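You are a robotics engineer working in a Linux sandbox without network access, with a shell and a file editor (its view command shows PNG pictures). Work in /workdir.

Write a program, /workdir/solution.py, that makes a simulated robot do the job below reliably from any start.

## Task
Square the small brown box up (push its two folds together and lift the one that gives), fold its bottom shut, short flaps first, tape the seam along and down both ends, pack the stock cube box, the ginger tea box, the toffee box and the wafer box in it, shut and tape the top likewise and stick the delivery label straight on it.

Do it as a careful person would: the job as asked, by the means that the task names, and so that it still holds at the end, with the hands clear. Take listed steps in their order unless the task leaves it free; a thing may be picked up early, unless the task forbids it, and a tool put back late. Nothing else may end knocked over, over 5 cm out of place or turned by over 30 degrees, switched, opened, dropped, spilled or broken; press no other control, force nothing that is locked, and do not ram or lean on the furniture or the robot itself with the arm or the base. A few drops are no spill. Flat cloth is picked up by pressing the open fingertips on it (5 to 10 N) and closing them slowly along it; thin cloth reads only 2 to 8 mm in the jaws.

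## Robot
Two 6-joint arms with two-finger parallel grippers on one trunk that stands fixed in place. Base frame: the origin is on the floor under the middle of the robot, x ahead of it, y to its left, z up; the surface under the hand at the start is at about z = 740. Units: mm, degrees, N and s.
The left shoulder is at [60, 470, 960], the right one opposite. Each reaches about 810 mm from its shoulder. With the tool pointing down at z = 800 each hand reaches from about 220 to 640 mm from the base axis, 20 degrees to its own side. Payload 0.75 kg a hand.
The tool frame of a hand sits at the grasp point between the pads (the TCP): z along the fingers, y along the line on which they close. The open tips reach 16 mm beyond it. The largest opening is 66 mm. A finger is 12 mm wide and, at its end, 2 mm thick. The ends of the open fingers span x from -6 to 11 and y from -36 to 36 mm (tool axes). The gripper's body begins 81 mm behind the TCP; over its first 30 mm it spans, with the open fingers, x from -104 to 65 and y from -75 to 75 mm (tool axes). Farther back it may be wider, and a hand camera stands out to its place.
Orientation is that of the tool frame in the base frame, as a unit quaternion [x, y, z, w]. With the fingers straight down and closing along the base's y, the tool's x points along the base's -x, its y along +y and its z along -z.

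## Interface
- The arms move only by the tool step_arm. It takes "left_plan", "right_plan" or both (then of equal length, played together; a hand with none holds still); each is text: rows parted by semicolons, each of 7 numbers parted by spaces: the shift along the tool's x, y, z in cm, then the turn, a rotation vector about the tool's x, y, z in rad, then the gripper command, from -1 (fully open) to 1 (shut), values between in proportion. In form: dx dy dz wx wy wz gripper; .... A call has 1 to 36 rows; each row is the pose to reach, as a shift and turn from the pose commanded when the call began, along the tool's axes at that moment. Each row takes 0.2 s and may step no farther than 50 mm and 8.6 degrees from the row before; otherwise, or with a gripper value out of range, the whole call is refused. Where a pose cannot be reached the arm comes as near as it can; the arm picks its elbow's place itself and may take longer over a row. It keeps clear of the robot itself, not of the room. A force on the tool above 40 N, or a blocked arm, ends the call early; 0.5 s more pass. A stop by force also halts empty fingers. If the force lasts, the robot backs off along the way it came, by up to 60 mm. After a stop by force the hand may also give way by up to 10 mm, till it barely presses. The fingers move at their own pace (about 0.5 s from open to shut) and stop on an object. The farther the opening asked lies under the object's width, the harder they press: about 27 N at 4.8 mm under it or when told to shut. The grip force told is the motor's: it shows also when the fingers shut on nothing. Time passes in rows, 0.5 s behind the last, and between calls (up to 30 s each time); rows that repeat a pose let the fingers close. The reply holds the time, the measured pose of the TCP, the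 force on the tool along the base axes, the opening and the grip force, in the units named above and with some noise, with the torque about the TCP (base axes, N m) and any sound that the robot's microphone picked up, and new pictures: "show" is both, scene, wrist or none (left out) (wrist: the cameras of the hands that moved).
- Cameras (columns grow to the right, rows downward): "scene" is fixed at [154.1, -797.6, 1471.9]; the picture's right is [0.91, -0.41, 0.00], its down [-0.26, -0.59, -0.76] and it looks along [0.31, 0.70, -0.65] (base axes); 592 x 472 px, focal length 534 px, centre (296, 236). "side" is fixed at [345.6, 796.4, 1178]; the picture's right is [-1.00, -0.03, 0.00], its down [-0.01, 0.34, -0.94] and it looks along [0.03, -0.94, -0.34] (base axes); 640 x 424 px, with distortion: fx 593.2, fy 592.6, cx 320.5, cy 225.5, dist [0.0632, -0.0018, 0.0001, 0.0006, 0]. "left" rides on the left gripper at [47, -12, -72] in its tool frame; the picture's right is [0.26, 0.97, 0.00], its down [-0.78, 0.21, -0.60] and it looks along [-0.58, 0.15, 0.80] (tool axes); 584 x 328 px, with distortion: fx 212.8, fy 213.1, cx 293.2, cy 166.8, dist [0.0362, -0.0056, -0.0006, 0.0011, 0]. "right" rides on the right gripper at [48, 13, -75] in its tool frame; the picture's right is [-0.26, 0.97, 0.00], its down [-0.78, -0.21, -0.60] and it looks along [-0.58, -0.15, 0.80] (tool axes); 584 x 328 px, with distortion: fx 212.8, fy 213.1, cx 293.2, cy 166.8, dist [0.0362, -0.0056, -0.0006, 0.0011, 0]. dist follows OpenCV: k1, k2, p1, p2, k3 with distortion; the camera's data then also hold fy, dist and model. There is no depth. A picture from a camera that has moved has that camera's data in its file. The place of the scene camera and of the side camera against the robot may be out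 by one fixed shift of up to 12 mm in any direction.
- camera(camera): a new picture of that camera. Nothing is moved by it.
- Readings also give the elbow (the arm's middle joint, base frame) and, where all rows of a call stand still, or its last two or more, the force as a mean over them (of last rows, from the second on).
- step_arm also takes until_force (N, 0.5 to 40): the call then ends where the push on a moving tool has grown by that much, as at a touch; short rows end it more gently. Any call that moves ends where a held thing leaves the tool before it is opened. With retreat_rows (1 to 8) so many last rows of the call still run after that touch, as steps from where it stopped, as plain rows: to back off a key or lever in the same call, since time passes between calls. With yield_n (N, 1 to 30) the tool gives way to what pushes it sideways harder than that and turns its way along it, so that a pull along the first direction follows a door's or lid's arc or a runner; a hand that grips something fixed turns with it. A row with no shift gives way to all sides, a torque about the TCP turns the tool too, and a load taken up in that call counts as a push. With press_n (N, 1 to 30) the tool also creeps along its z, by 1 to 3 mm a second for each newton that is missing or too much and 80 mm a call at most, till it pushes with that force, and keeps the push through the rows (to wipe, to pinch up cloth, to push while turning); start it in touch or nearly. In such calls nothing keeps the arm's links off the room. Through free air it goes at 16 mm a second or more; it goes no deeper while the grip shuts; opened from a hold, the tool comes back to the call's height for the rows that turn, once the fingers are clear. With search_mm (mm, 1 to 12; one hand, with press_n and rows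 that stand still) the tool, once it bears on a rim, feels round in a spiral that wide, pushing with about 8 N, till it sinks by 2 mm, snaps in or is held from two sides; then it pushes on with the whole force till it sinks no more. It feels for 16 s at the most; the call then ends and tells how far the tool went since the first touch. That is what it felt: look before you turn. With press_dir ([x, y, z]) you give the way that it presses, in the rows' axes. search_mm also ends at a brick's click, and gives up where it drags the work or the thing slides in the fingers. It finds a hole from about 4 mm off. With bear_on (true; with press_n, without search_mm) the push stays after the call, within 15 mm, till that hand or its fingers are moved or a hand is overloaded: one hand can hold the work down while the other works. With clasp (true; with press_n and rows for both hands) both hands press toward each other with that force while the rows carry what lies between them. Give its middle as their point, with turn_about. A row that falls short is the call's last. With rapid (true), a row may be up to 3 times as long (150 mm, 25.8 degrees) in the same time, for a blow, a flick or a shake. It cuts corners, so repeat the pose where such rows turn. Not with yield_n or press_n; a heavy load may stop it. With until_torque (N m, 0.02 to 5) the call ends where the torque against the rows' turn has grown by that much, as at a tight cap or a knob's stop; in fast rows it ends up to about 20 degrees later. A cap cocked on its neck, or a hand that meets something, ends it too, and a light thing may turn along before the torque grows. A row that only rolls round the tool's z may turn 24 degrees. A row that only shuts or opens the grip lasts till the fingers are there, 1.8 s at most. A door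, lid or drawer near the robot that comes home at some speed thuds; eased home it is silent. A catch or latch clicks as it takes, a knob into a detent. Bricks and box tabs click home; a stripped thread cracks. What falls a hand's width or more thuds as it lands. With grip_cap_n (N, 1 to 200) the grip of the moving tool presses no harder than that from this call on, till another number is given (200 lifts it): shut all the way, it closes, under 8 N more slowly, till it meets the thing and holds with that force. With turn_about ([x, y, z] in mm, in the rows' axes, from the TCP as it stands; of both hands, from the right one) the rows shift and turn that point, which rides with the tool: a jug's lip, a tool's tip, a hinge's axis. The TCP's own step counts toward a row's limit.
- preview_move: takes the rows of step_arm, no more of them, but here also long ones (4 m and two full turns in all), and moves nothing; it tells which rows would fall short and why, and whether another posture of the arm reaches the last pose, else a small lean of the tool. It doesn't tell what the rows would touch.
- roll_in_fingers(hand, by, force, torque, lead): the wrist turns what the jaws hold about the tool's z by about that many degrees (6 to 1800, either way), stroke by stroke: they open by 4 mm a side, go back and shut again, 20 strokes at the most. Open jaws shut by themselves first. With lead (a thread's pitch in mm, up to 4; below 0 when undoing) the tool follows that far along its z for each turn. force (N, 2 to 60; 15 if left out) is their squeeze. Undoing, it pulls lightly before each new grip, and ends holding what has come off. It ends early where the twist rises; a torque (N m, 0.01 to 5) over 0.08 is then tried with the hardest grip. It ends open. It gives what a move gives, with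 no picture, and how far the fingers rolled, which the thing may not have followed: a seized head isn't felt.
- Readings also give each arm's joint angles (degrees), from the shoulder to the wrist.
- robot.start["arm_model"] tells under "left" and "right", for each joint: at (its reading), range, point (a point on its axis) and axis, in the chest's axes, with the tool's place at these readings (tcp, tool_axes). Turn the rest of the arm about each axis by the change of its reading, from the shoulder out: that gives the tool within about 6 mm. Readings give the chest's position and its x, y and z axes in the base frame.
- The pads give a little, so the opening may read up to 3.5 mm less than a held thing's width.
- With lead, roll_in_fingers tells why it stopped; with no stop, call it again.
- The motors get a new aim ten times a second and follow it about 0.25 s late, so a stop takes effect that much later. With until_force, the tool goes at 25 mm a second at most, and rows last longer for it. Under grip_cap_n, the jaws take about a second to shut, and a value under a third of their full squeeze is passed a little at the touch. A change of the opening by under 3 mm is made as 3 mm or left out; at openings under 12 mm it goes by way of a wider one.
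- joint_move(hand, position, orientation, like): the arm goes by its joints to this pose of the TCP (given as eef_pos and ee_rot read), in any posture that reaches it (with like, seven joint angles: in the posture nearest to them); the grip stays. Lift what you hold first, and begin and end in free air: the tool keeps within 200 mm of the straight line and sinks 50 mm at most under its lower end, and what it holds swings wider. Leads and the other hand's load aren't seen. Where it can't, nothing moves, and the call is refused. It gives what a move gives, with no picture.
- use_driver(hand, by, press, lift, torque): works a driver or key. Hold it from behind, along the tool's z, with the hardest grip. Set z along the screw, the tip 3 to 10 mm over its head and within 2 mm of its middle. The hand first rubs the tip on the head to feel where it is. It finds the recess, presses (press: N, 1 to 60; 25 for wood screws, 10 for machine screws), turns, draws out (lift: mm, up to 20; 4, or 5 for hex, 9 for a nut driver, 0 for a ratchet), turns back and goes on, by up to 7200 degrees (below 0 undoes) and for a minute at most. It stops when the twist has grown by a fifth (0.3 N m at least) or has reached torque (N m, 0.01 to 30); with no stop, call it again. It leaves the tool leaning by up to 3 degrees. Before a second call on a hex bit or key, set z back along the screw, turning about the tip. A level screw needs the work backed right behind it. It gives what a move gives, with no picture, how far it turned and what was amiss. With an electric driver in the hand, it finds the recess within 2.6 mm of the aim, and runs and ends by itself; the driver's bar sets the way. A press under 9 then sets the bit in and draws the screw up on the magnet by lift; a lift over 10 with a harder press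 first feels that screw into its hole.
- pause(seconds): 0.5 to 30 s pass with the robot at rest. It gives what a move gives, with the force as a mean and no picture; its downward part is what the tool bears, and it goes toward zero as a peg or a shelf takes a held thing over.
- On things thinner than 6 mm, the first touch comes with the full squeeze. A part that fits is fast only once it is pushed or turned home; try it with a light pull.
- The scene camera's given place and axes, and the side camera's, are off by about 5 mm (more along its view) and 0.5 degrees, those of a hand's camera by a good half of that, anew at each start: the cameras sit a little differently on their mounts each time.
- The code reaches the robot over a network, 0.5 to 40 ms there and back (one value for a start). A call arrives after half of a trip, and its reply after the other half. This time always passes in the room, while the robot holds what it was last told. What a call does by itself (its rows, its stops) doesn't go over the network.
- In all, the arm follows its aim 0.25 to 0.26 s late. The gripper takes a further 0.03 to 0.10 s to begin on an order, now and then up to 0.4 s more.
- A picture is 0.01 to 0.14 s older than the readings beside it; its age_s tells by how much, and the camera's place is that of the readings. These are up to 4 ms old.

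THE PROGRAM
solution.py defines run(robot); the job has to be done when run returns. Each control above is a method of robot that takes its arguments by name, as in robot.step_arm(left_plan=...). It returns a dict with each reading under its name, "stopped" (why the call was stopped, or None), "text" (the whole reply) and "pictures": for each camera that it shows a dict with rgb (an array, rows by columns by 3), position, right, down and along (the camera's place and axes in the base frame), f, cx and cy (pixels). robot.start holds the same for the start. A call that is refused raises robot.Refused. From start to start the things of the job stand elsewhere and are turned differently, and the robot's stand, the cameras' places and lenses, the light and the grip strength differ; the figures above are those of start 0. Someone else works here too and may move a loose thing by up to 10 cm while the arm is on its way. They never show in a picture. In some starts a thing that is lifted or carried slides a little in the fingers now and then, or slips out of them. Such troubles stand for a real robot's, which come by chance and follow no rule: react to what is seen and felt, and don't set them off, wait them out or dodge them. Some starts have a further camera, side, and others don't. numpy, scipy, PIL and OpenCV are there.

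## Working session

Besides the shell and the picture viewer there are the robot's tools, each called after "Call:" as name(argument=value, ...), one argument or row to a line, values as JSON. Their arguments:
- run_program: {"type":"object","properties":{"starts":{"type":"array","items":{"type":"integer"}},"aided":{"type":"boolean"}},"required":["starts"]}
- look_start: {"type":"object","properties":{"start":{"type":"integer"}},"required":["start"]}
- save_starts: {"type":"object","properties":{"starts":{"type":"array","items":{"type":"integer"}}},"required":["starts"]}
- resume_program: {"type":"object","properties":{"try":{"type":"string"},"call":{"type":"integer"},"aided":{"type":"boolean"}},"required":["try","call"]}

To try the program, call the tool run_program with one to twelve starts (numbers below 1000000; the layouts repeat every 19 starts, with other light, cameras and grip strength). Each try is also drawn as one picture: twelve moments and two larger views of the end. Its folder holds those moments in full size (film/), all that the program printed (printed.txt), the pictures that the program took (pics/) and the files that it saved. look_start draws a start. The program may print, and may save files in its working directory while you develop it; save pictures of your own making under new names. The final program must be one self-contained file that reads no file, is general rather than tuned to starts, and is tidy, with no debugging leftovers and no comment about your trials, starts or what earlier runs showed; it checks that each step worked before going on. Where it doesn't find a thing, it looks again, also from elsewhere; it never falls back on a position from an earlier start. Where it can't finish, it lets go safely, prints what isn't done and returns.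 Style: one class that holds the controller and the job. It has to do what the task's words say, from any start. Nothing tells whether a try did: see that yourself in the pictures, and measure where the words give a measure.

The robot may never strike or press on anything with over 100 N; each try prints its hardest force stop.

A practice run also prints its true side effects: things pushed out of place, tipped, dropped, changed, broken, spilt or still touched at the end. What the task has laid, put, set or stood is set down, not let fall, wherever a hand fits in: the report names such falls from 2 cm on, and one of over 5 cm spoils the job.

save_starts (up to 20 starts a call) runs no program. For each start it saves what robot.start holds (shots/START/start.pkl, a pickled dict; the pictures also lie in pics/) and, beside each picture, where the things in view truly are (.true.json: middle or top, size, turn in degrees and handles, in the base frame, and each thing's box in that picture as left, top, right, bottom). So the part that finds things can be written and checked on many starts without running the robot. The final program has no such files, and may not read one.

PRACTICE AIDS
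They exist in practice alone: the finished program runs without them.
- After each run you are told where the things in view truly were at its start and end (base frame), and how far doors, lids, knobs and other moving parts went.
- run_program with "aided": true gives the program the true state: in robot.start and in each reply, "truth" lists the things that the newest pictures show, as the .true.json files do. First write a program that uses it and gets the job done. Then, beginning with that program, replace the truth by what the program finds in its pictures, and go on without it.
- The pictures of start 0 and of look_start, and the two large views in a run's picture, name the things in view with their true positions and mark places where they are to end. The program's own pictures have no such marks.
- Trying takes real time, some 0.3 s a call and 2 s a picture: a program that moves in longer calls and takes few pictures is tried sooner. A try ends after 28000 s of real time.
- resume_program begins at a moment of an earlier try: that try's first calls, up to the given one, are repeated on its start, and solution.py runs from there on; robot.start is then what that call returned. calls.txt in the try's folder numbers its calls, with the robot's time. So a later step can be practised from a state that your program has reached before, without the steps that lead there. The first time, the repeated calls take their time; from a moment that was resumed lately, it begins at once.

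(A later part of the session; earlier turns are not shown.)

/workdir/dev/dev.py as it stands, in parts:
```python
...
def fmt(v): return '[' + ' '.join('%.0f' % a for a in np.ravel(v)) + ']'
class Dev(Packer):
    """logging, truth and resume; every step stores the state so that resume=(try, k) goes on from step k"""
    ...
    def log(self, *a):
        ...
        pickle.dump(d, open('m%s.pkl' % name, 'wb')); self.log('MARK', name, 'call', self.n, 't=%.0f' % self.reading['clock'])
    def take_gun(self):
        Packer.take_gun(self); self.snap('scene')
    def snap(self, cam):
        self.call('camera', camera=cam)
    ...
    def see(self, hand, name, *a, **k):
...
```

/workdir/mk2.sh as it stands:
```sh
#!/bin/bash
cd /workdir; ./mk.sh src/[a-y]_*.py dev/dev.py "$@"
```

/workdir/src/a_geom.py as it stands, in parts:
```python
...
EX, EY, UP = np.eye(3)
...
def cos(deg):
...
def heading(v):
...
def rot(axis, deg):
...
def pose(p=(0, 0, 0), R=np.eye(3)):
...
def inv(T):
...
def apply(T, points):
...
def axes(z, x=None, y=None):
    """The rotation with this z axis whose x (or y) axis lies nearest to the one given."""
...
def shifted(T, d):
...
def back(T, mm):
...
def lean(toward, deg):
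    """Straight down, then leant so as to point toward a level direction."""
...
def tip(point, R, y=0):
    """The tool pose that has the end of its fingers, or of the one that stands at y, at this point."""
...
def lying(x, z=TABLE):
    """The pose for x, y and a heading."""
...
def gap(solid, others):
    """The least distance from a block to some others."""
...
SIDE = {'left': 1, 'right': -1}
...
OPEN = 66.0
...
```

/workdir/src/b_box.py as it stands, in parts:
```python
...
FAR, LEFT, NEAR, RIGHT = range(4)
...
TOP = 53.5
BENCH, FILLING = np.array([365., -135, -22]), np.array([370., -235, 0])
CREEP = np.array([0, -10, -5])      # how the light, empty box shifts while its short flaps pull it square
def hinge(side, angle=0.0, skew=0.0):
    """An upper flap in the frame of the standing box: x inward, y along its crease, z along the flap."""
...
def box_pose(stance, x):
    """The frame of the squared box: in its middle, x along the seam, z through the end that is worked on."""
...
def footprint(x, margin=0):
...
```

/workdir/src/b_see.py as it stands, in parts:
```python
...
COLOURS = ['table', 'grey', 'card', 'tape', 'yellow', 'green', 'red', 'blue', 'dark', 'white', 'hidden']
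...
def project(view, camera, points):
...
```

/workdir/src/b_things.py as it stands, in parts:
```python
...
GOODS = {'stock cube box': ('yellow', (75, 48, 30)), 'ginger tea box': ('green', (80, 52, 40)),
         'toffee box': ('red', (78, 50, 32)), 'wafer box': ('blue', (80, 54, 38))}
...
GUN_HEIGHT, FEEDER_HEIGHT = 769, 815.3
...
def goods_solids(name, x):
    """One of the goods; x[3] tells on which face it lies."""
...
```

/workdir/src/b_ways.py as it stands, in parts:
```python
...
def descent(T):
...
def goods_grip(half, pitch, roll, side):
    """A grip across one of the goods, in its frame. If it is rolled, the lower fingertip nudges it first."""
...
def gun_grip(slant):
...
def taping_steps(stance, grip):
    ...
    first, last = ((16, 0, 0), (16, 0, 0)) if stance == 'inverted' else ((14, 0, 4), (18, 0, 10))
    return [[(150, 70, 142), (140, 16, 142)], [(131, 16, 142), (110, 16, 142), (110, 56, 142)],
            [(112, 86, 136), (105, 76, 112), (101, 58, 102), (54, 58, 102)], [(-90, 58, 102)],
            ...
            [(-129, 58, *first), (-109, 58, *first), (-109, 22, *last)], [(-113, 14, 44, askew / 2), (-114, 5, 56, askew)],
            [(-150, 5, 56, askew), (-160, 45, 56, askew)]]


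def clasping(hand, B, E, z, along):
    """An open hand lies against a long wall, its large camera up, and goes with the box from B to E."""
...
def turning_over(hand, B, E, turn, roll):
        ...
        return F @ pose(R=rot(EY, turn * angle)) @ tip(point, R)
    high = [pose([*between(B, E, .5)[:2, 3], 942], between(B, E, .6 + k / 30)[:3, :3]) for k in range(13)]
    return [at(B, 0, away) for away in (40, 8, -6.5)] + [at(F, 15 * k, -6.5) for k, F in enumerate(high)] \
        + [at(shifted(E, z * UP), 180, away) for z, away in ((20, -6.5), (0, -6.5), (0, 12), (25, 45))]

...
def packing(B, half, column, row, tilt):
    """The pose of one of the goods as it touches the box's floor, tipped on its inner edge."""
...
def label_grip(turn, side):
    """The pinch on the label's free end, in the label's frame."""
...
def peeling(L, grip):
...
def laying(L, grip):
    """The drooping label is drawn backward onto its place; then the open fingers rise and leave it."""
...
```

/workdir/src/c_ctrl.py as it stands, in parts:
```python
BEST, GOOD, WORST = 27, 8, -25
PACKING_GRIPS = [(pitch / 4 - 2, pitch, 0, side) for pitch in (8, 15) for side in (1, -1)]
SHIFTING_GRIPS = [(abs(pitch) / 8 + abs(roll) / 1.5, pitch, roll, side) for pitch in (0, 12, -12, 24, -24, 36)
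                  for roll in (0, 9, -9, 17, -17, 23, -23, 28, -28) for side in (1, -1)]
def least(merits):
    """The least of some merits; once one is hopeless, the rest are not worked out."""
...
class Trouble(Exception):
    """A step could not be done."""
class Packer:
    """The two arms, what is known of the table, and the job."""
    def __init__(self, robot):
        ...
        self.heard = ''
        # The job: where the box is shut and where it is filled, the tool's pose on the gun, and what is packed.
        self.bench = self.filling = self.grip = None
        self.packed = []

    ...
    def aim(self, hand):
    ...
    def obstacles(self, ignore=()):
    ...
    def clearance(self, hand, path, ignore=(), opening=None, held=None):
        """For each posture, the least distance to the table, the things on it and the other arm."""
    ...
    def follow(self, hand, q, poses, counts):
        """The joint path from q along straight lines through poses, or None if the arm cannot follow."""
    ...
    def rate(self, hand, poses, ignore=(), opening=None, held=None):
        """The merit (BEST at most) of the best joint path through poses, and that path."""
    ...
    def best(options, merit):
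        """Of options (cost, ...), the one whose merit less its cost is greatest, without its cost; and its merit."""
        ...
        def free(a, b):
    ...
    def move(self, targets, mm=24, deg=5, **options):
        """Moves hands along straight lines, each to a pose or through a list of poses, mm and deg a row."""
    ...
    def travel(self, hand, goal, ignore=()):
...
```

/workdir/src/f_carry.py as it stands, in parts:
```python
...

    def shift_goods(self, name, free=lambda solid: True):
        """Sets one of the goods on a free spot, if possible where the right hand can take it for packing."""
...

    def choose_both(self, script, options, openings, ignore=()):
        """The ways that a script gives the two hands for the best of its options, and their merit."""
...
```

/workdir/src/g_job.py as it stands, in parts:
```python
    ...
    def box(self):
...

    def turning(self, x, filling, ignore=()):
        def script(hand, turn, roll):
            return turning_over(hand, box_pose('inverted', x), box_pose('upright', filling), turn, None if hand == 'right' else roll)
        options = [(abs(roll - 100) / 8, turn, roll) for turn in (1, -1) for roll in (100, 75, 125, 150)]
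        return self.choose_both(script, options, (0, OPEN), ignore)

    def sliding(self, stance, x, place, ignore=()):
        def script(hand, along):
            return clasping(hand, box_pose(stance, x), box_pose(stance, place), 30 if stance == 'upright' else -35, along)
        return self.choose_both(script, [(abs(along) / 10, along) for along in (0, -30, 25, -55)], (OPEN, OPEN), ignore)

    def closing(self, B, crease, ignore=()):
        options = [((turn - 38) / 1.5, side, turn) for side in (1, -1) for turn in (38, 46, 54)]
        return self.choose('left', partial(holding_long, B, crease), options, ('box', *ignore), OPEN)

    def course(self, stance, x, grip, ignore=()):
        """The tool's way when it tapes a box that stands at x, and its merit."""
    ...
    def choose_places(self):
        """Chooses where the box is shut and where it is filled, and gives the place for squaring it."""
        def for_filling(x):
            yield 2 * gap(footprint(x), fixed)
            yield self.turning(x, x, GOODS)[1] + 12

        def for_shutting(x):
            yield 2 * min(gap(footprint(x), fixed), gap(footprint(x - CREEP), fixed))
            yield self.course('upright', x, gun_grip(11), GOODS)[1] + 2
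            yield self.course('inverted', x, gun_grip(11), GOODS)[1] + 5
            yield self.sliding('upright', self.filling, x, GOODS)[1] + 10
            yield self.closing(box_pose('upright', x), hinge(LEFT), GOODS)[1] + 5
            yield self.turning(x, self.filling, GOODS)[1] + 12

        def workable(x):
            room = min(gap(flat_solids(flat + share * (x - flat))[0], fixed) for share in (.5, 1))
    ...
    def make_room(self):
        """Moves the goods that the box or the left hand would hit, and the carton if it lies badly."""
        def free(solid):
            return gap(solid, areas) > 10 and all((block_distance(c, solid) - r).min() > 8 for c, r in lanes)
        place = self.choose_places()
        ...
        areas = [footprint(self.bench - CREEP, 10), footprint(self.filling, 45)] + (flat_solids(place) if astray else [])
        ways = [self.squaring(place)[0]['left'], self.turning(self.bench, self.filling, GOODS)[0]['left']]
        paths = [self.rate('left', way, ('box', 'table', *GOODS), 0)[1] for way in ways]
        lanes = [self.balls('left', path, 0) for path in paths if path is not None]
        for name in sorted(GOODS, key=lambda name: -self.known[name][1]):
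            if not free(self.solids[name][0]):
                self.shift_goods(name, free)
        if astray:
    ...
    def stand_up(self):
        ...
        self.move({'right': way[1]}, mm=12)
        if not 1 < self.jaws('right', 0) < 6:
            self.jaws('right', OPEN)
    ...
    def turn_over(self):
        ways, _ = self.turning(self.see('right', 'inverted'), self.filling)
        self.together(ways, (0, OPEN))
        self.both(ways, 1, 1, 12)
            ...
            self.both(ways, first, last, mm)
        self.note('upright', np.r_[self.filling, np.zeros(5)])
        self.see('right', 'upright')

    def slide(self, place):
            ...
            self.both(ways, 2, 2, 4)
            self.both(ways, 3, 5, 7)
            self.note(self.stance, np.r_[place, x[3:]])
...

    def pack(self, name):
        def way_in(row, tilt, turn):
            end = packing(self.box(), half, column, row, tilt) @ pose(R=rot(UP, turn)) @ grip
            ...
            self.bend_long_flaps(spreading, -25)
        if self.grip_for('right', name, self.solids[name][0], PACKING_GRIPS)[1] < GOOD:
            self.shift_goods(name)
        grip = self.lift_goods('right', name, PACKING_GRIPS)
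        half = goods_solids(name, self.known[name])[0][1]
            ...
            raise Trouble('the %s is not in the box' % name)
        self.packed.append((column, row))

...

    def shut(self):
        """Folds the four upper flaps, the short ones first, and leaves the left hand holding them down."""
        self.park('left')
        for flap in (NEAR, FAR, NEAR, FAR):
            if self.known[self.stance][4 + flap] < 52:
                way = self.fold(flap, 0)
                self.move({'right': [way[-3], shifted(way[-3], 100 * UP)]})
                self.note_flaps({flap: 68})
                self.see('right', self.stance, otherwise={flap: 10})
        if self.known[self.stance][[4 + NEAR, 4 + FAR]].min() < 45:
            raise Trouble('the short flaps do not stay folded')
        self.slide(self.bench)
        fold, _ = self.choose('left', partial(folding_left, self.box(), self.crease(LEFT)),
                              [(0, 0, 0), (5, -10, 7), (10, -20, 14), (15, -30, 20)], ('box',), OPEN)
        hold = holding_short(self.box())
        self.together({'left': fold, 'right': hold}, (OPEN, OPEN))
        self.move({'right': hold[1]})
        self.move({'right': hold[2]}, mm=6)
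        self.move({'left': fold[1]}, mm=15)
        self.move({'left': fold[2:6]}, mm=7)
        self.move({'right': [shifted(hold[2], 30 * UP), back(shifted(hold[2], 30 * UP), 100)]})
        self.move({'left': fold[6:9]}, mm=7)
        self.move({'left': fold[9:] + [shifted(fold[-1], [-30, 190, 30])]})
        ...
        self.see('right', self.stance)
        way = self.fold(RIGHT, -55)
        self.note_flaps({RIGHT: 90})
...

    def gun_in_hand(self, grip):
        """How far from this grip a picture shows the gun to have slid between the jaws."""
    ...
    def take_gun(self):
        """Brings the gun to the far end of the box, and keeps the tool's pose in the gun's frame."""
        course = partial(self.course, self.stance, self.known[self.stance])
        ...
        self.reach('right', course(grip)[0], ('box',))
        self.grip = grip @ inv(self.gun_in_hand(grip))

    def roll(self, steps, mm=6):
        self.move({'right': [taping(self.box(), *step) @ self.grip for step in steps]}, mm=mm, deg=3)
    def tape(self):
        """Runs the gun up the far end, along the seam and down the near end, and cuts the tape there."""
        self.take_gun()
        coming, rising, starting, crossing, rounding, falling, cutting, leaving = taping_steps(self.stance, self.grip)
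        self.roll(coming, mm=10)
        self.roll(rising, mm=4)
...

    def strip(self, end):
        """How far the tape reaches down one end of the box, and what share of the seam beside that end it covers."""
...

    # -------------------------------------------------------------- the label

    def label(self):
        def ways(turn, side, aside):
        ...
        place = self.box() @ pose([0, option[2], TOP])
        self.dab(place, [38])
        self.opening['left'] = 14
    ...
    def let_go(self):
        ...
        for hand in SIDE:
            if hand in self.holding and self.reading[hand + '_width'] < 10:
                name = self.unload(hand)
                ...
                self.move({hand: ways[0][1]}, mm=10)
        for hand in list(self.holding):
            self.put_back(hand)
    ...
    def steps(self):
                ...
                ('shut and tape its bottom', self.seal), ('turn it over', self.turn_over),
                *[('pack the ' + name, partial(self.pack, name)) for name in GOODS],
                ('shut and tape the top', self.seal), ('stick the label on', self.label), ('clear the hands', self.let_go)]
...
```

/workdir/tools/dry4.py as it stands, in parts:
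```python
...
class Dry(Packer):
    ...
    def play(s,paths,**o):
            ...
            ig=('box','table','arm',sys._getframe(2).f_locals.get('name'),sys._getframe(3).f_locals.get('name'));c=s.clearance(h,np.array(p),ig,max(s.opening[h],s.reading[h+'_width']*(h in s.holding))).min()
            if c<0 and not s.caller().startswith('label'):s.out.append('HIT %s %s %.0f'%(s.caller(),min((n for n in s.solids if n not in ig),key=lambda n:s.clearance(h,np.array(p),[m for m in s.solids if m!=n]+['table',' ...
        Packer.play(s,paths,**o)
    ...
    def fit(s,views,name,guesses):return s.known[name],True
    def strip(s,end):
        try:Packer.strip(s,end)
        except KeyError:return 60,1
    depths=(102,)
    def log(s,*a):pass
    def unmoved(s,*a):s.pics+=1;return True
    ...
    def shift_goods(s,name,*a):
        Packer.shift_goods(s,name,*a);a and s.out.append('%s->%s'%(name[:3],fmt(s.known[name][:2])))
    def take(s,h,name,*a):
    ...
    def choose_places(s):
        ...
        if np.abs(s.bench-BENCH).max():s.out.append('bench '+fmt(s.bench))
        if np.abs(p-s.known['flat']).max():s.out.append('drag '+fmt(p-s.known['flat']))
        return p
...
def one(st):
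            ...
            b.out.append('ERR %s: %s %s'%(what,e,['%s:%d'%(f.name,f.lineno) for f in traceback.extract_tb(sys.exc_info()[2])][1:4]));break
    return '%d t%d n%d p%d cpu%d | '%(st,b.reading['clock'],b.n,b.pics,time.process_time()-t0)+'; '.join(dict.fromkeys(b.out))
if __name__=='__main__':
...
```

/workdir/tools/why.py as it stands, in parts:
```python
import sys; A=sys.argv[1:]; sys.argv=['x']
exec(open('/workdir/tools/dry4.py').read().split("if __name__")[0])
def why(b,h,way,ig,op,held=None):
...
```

```bash
cd /workdir && python3 - <<'E'
exec(open('tools/ed.py').read())
between('src/b_ways.py','def clasping(','    high = [pose(','''def clasping(hand, B, E, z, along, pitch):
    """An open hand lies against a long wall, its large camera up, and goes with the box from B to E."""
    steps = [(B, 35, 25), (B, 10, 0), (B, -2, 0), (pose(E[:3, 3], between(B, E, .3)[:3, :3]), -2, 0), (E, -2, 0), (E, 14, 0),
             (E, 34, 60)]
    return [F @ tip([along, SIDE[hand] * (78.5 + away), z + up], axes(lean(-SIDE[hand] * EY, 90 - pitch), x=-UP))
            for F, away, up in steps]


def turning_over(hand, B, E, turn, roll):
    """One hand's part in turning the box over from B to E: the right holds with spread fingers, the shut left is a pivot."""
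    def at(F, angle, away):
        point, inward = [0, SIDE[hand] * (78.5 + away), -22], -SIDE[hand] * EY
        R = axes(lean(inward, 90 - 9 * cos(angle)), x=rot(EY, -turn * roll) @ UP) if hand == 'right' else \\
            rot(EY, -turn * angle) @ axes(lean(inward, 82), x=rot(EY, turn * (angle - roll)) @ -UP)
        return F @ pose(R=rot(EY, turn * angle)) @ tip(point, R)
''')
edit('src/b_ways.py',[("(0, 12), (25, 45))]","(0, 12), (40, 40))]"),
("[[(150, 70, 142), (140, 16, 142)], [(131, 16, 142),","[[(142, 70, 142), (134, 16, 142)], [(130, 16, 142),"),
("[(-150, 5, 56, askew), (-160, 45, 56, askew)]]","[(-141, 7, 56, askew), (-150, 50, 56, askew)]]")])
between('src/g_job.py','    def turning(self','    def closing(self','''    def turning(self, x, filling, ignore=()):
        def script(hand, turn, rolls):
            return turning_over(hand, box_pose('inverted', x), box_pose('upright', filling), turn, rolls[hand])
        options = [(abs(left - 100) / 8 + right / 3, turn, dict(left=left, right=right))
                   for turn in (1, -1) for left in (100, 75, 125, 150) for right in (0, 12)]
        return self.choose_both(script, options, (0, OPEN), ignore)

    def sliding(self, stance, x, place, ignore=()):
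        def script(hand, along, pitches):
            return clasping(hand, box_pose(stance, x), box_pose(stance, place), 36 if stance == 'upright' else -30, along,
                            pitches[hand])
        options = [(abs(along) / 10 + (left + right - 18) / 4, along, dict(left=left, right=right))
                   for along in (0, -30) for left in (9, 28) for right in (9, 28)]
        return self.choose_both(script, options, (OPEN, OPEN), ignore)

''')
between('src/g_job.py',"        def for_filling(x):","        def workable(x):",'''        def for_filling(x):
            yield 2 * gap(footprint(x), fixed)
            yield self.turning(x, x, GOODS)[1] + 14

        def for_shutting(x):
            yield 2 * min(gap(footprint(x), fixed), gap(footprint(x - CREEP), fixed))
            yield self.course('upright', x, gun_grip(11), GOODS)[1] + 11
            yield self.course('inverted', x, gun_grip(11), GOODS)[1] + 11
            yield self.closing(box_pose('upright', x), hinge(LEFT), GOODS)[1] + 8
            yield self.sliding('upright', self.filling, x, GOODS)[1] + 12

''')
edit('src/g_job.py',[("""        ways, _ = self.turning(self.see('right', 'inverted'), self.filling)
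""","""        if self.turning(self.see('right', 'inverted'), self.filling)[1] < 3:
            self.slide(self.filling)
        ways, _ = self.turning(self.known['inverted'], self.filling)
"""),("self.both(ways, 3, 5, 7)","self.both(ways, 3, 6, 7)"),
("""        self.note('upright', np.r_[self.filling, np.zeros(5)])
        self.see('right', 'upright')
""","""        self.note('inverted', np.r_[self.filling, self.known['inverted'][3:]])
        if self.taped(0):
            raise Trouble('the box has not turned over')
        self.note('upright', np.r_[self.filling, np.zeros(5)])
""")])
between('src/g_job.py','    def shut(self):',"        for flap in (NEAR, FAR, NEAR, FAR):",'''    def fold_in(self):
        """Folds the short upper flaps, and the left one over them so that it keeps them down."""
        lowest = self.known[self.stance][[4 + LEFT, 4 + RIGHT]].min()
        if lowest < -8:
            self.bend_long_flaps(partial(raising, start=lowest), 5)
        self.slide(self.bench)
        self.park('left')
''')
between('src/g_job.py',"        way = self.fold(RIGHT, -55)","    def gun_in_hand",'''
    def shut(self):
        """Folds the upper flaps as far as they are still open, and leaves the left hand holding them down."""
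        if self.known[self.stance][4 + LEFT] < 30:
            self.fold_in()
        standing = self.known[self.stance][4 + RIGHT] < 75
        if standing:
            self.fold(RIGHT, -55)
            self.note_flaps({RIGHT: 90})
            self.busy = {'right'}
        hold, _ = self.closing(self.box(), self.crease(LEFT))
        self.opening['left'] = OPEN
        self.reach('left', hold, ('box',))
        self.move({'left': hold[1:]}, mm=7)
        if standing:
            self.move({'right': shifted(self.aim('right'), self.box()[:3, :3] @ [0, -60, 100])})
        self.busy = {'left'}
        self.note_flaps(dict.fromkeys(range(4), 90))
        if self.see('right', self.stance, otherwise={RIGHT: 45})[4 + RIGHT] < 70:
            raise Trouble('the long flaps are not down')

''')
between('src/g_job.py',"    def strip(self, end):","    # -------------------------------------------------------------- the label",'''    def taped(self, end):
        """Whether a picture shows tape down the far (1) or the near end (-1) of the box, or along its seam (0)."""
        B = self.box()
        points = np.linspace([113.5 * end, 0, 43], [113.5 * end, 0, 21], 6) if end else np.linspace([-95, 0, TOP], [95, 0, TOP], 20)
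        places = self.viewpoints('right', apply(B, points.mean(0)), (170, 270), (30, 55) if end else (0, 35), ('box',),
                                 heading(-end * B[:3, 0]) + np.array([-35, 35]) if end else (0, 360), 22, 1000)
        if not len(places):
            raise Trouble('the tape is not to be seen')
        self.opening['right'] = OPEN
        self.travel('right', min(places, key=lambda q: np.abs(q - self.wanted['right']).sum()))
        view = self.picture('right')
        pixels = np.array([project(view, self.camera(view), apply(B, points + y * EY)) for y in (-7, 7, -52, 52)]).T[::-1]
        hue = map_coordinates(cv2.blur(view['layers'][0] - view['layers'][1], (3, 3)), pixels, order=1)
        visible = map_coordinates(view['colours'] != COLOURS.index('hidden'), pixels, order=0).all(1)
        browner = hue[:, :2].min(1) - hue[:, 2:].max(1) > .12
        self.log('HUE', end, fmt(100 * (hue[:, :2].min(1) - hue[:, 2:].max(1)) * visible))
        return browner[visible].sum() > .8 * max(visible.sum(), len(points) / 2)

    def seal(self):
        folded = self.known[self.stance][4 + RIGHT] > 30
        self.see('right', self.stance, otherwise={LEFT: 45, RIGHT: 45} if folded else None)
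        self.shut()
        self.tape()
        if not all(self.taped(end) or self.taped(end) for end in (1, 0, -1)):
            raise Trouble('the tape has gaps')

''')
edit('src/g_job.py',[("""        self.grip = grip @ inv(self.gun_in_hand(grip))
""","""        self.grip = grip @ inv(self.gun_in_hand(grip))
        return course(self.grip)[1] > WORST
"""),('''"""Brings the gun to the far end of the box, and keeps the tool's pose in the gun's frame."""''','''"""Brings the gun to the far end of the box, and tells whether it sits well enough in the hand to tape with."""'''),
("""        self.take_gun()
        coming,""","""        for _ in range(2):
            if self.take_gun():
                break
            self.put_back('right')
        else:
            raise Trouble('the tape gun keeps slipping')
        coming,""")])
between('src/g_job.py',"    def label(self):","        self.dab(place, [38])",'''    def labelling(self):
        """The left hand's ways to peel the label off and to lay it on the box, the label's place there, and their merit."""
        def ways(turn, side, aside):
            grip, place = label_grip(turn, side), self.box() @ pose([0, aside, TOP])
            return peeling(lying(self.known['feeder'], FEEDER_HEIGHT), grip), laying(place, grip), place

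        def merit(*option):
            return least(self.rate('left', way, (touched,), 26)[0] for way, touched in zip(ways(*option), ('feeder', 'box')))
        option, found = self.best([(abs(turn + 15) / 5 + aside / 10, turn, side, aside)
                                   for turn in (0, -15, -25, -35, -45) for side in (1, -1) for aside in (0, 12, 25)], merit)
        return *ways(*option), found

    def peel(self):
        """Takes the label from its feeder; the box makes way if it has to."""
        self.see('left', 'feeder')
        if self.labelling()[3] < GOOD:
            self.see('right', 'upright')
            self.slide(self.filling)
        way = self.labelling()[0]
        self.opening['left'] = 26
        self.reach('left', way, ('feeder',))
        self.settle('left')
        self.move({'left': way[1]}, mm=6)
        self.jaws('left', 0)
        self.move({'left': way[2:]}, mm=6)
        self.pinch = inv(lying(self.known['feeder'], FEEDER_HEIGHT)) @ way[1]
        self.picture('left')

    def label(self):
        if self.pinch is None:
            self.peel()
        self.busy = {'left'}
        self.see('right', 'upright')
        places = [(aside / 10, self.box() @ pose([0, aside, TOP])) for aside in (0, 12, 25)]
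        (place,), _ = self.best(places, lambda place: self.rate('left', laying(place, self.pinch), ('box',))[0])
        lay = laying(place, self.pinch)
        self.reach('left', lay, ('box',))
        self.move({'left': lay[1:3]}, mm=6, deg=3)
''')
edit('src/c_ctrl.py',[("the tool's pose on the gun, and what is packed.","how gun and label are held, and what is packed."),("self.grip = None","self.grip = self.pinch = None")])
edit('src/g_job.py',[("if not 1 < self.jaws('right', 0) < 6:","if not 1 < self.jaws('right', 0) < 12:")])
edit('tools/dry4.py',[("""    def strip(s,end):
        try:Packer.strip(s,end)
        except KeyError:return 60,1
    depths=(102,)
""","""    def taped(s,end):
        try:Packer.taped(s,end)
        except KeyError:return sys._getframe(1).f_code.co_name!='turn_over'
    def sliding(s,*a):
        if len(a)==3 and sys._getframe(2).f_code.co_name!='fold_in':s.out.append('slide-'+sys._getframe(2).f_code.co_name)
        return Packer.sliding(s,*a)
"""),("        if np.abs(p-s.known","        if np.abs(s.filling-FILLING).max():s.out.append('fill '+fmt(s.filling))\n        if np.abs(p-s.known")])
edit('dev/dev.py',[("""    def take_gun(self):
        Packer.take_gun(self); self.snap('scene')
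""","")])
E
./mk2.sh exp/j1.py; time python3 tools/dry4.py
```

```text
0 t1025 n324 p66 cpu13 | HIT peel:1625 feeder -5; HIT peel:1626 feeder -2
1 t986 n309 p64 cpu13 | HIT peel:1625 feeder -5; HIT peel:1626 feeder -2
2 t1022 n323 p66 cpu13 | drag [0 0 20]; sto->[355 40]; r waf[24, 28, -1]; HIT peel:1625 feeder -5; HIT peel:1626 feeder -2
3 t1031 n325 p66 cpu17 | fill [370 -205 0]; l sto[12, -9, -1]; HIT peel:1625 feeder -5; HIT peel:1626 feeder -2
4 t1035 n325 p66 cpu22 | bench [355 -135 -30]; fill [370 -190 0]; HIT peel:1625 feeder -6; HIT peel:1626 feeder -2
5 t993 n308 p64 cpu16 | fill [355 -220 0]; r tap[11, 40]; HIT peel:1625 feeder -6; HIT peel:1626 feeder -2
6 t492 n155 p28 cpu11 | bench [365 -135 -26]; drag [0 0 20]; sto->[490 200]; tof->[355 40]; slide-turn_over; plan:1168 r m-999; ERR pack the stock cube box: the right hand cannot get at its work ['pack:1440', 'lift_goods:1219', 'take:56']
7 t983 n311 p64 cpu13 | HIT peel:1625 feeder -5; HIT peel:1626 feeder -2
8 t1101 n357 p72 cpu16 | bench [365 -135 -26]; fill [370 -220 0]; l tof[0, 9, 1]; tof->[400 80]; sto->[490 280]; slide-peel; HIT peel:1625 feeder -7; HIT peel:1626 feeder -3
9 t986 n317 p66 cpu12 | sto->[310 80]; HIT peel:1625 feeder -5; HIT peel:1626 feeder -2
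10 t1005 n311 p64 cpu18 | fill [370 -205 0]; HIT peel:1625 feeder -6; HIT peel:1626 feeder -2
11 t362 n112 p21 cpu16 | fill [370 -190 0]; drag [0 0 17]; gin->[490 320]; r tap[11, 40]; slide-turn_over; turn_over:1400 l m-27(e4 c-4); ERR turn it over: the left hand cannot get at its work ['turn_over:1400', 'together:1257', 'reach:52']
12 t1002 n310 p64 cpu12 | sto->[310 40]; HIT peel:1625 feeder -6; HIT peel:1626 feeder -2
13 t1013 n322 p66 cpu18 | drag [0 30 16]; tof->[400 40]; sto->[400 160]; HIT peel:1625 feeder -6; HIT peel:1626 feeder -2
14 t1035 n328 p66 cpu19 | fill [355 -205 0]; l tof[24, 9, -1]; HIT peel:1625 feeder -5; HIT peel:1626 feeder -2
15 t1074 n353 p70 cpu16 | bench [365 -135 -26]; sto->[490 160]; tof->[400 240]; turn_over:1400 l m5(e4 c4); HIT peel:1625 feeder -7; HIT peel:1626 feeder -4
16 t1066 n349 p70 cpu16 | gin->[355 120]; waf->[400 240]; r sto[36, 28, 1]; HIT peel:1625 feeder -5; HIT peel:1626 feeder -2
17 t1001 n321 p66 cpu17 | drag [0 30 20]; tof->[355 80]; sto->[490 280]; HIT peel:1625 feeder -5; HIT peel:1626 feeder -2
18 t956 n305 p64 cpu12 | sto->[310 40]; HIT peel:1625 feeder -5; HIT peel:1626 feeder -2
real	2m38.667s
user	4m59.335s
sys	0m1.131s
```

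```bash
cd /workdir && python3 - <<'E'
exec(open('tools/ed.py').read())
edit('src/b_ways.py',[("for away in (40, 8, -6.5)]","for away in (28, 8, -6.5)]"),("(0, 12), (40, 40))]","(0, 12), (45, 34))]")])
between('src/f_carry.py',"    def shift_goods(self","    def choose_both",'''    def handy(self, name, x):
        """The merit of the right hand's grip for packing one of the goods that lies at x."""
        return self.grip_for('right', name, goods_solids(name, x)[0], PACKING_GRIPS)[1]

    def free_spots(self, name):
        spots = [np.r_[x, y, turn, self.known[name][3]]
                 for y in range(-40, 400, 40) for x in range(265, 500, 45) for turn in range(-165, 180, 45)]
        return [x for x in spots if gap(goods_solids(name, x)[0], self.obstacles((name,))) > 25]

    def shift_goods(self, name, spots):
        """Sets one of the goods on one of some spots, if possible where the right hand can take it for packing."""
        def merit(x):
            found = self.rate(hand, descent(goods_solids(name, x)[0][0] @ grip), (name, 'table'), OPEN)[0]
            return found if found < WORST else found + np.clip(self.handy(name, x) - 20, -12, 0)
        grips = {hand: self.grip_for(hand, name, self.solids[name][0], SHIFTING_GRIPS) for hand in SIDE}
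        hand = max(SIDE, key=lambda h: grips[h][1] - abs(grips[h][0][1]) / 1.5 + 4 * SIDE[h])
        pitch, _, side = grips[hand][0]
        grip = goods_grip(self.solids[name][0][1], pitch, 0, side)
        spots = [(abs(x[1]) / 100, x) for x in spots]
        if self.best(spots, merit)[1] < WORST:
            raise Trouble('there is no free spot for the %s' % name)
        grip = self.lift_goods(hand, name, SHIFTING_GRIPS)
        (spot,), _ = self.best(spots, merit)
        self.put(hand, descent(goods_solids(name, spot)[0][0] @ grip), OPEN)
        self.note(name, spot)

''')
between('src/g_job.py',"        ways = [self.squaring(place)[0]['left']","        paths = [self.rate('left'","""        ways = [ways['left'] for ways, _ in (self.squaring(place), self.sliding('upright', self.filling, self.bench, GOODS),
                                             *[self.turning(x, self.filling, GOODS) for x in (self.bench, self.filling)])]
""")
edit('src/g_job.py',[("""        def free(solid):
            return gap""","""        def free(name, x):
            solid, = goods_solids(name, x)
            return gap"""),("""            if not free(self.solids[name][0]):
                self.shift_goods(name, free)""","""            if not free(name, self.known[name]):
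                self.shift_goods(name, [x for x in self.free_spots(name) if free(name, x)])"""),
("""    def pack(self, name):
""",'''    def next_goods(self):
        """The first of the goods still to be packed that lies, or can be laid, where the right hand can take it."""
        for name in GOODS:
            if name not in self.packed.values():
                if self.handy(name, self.known[name]) > GOOD:
                    return name
                spots = [x for x in self.free_spots(name) if self.handy(name, x) > GOOD]
                if spots:
                    self.shift_goods(name, spots)
                    return name
        raise Trouble('the right hand cannot get at the goods')

    def pack(self):
'''),("""        if self.grip_for('right', name, self.solids[name][0], PACKING_GRIPS)[1] < GOOD:
            self.shift_goods(name)
""","        name = self.next_goods()\n"),("self.packed.append((column, row))","self.packed[column, row] = name"),
("*[('pack the ' + name, partial(self.pack, name)) for name in GOODS],","*[('pack the %s of the goods' % count, self.pack) for count in ('first', 'second', 'third', 'last')],")])
edit('src/c_ctrl.py',[("self.packed = []","self.packed = {}")])
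edit('tools/dry4.py',[("startswith('label')","startswith('peel')"),("a and s.out.append","sys._getframe(1).f_code.co_name=='make_room' and s.out.append"),
("    return '%d t%d","    if list(b.packed.values())!=list(GOODS):b.out.append('order '+''.join(n[0] for n in b.packed.values()))\n    return '%d t%d")])
E
./mk2.sh exp/j1.py; time python3 tools/dry4.py 2 6 11 16 13 8
```

```text
2 t1037 n326 p66 cpu19 | drag [0 0 20]; sto->[265 80]; r waf[24, 28, -1]
6 t1094 n346 p69 cpu18 | bench [365 -135 -26]; drag [0 0 20]; sto->[490 200]; tof->[265 40]; slide-turn_over
11 t1037 n326 p66 cpu29 | fill [385 -190 6]; drag [0 0 17]; gin->[490 320]; r tap[11, 40]
16 t1039 n335 p68 cpu19 | gin->[265 40]; waf->[355 120]; r sto[36, 28, 1]
13 t1020 n322 p66 cpu18 | drag [0 30 16]; tof->[400 40]; sto->[400 160]
8 t1070 n344 p70 cpu19 | bench [365 -135 -26]; fill [370 -220 0]; l tof[0, 9, 1]; tof->[400 80]; sto->[265 40]; slide-peel
real	1m9.571s
user	2m4.543s
sys	0m0.393s
```

```bash
cd /workdir && python3 - <<'E'
exec(open('tools/ed.py').read())
between('src/g_job.py',"            if hand in self.holding and self.reading","        for hand in list(self.holding):",'''            width = self.reading[hand + '_width']
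            if hand in self.holding and width < 10:
                name = self.unload(hand)
                self.note(name, np.r_[self.at(hand)[:2, 3], self.known[name][2:]])
            if hand not in self.holding and width > self.opening[hand] + 1.5:
                self.jaws(hand, min(width + 25, OPEN))
            ways = [shifted(back(self.at(hand), far), up * UP) for far, up in ((50, 40), (0, 60), (50, 0))]
            ways = [T for T in ways if self.follow(hand, self.wanted[hand], [T], [6]) is not None]
            if ways and self.clearance(hand, self.wanted[hand])[0] < 20:
                self.move({hand: ways[0]}, mm=10, grip_cap_n=None if hand in self.holding else 200)
''')
edit('src/g_job.py',[("""                self.note(name, np.r_[self.at(hand)[:2, 3], self.known[name][2:]])
            if hand not in self.holding and width > self.opening[hand] + 1.5:
                self.jaws(hand, min(width + 25, OPEN))
""","""                self.note(name, np.r_[self.at(hand)[:2, 3], self.known[name][2:]])
                self.jaws(hand, OPEN, grip_cap_n=200)
            elif hand not in self.holding and width > self.opening[hand] + 1.5:
                self.jaws(hand, min(width + 25, OPEN), grip_cap_n=200)
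"""),(", mm=10, grip_cap_n=None if hand in self.holding else 200)",", mm=10)")])
E
cat > exp/j2.py <<'E'
def run(robot):
    Dev(robot).work()
E
./mk2.sh exp/j2.py; python3 tools/dry4.py 1
```

```text
1 t981 n310 p64 cpu18 | 
```

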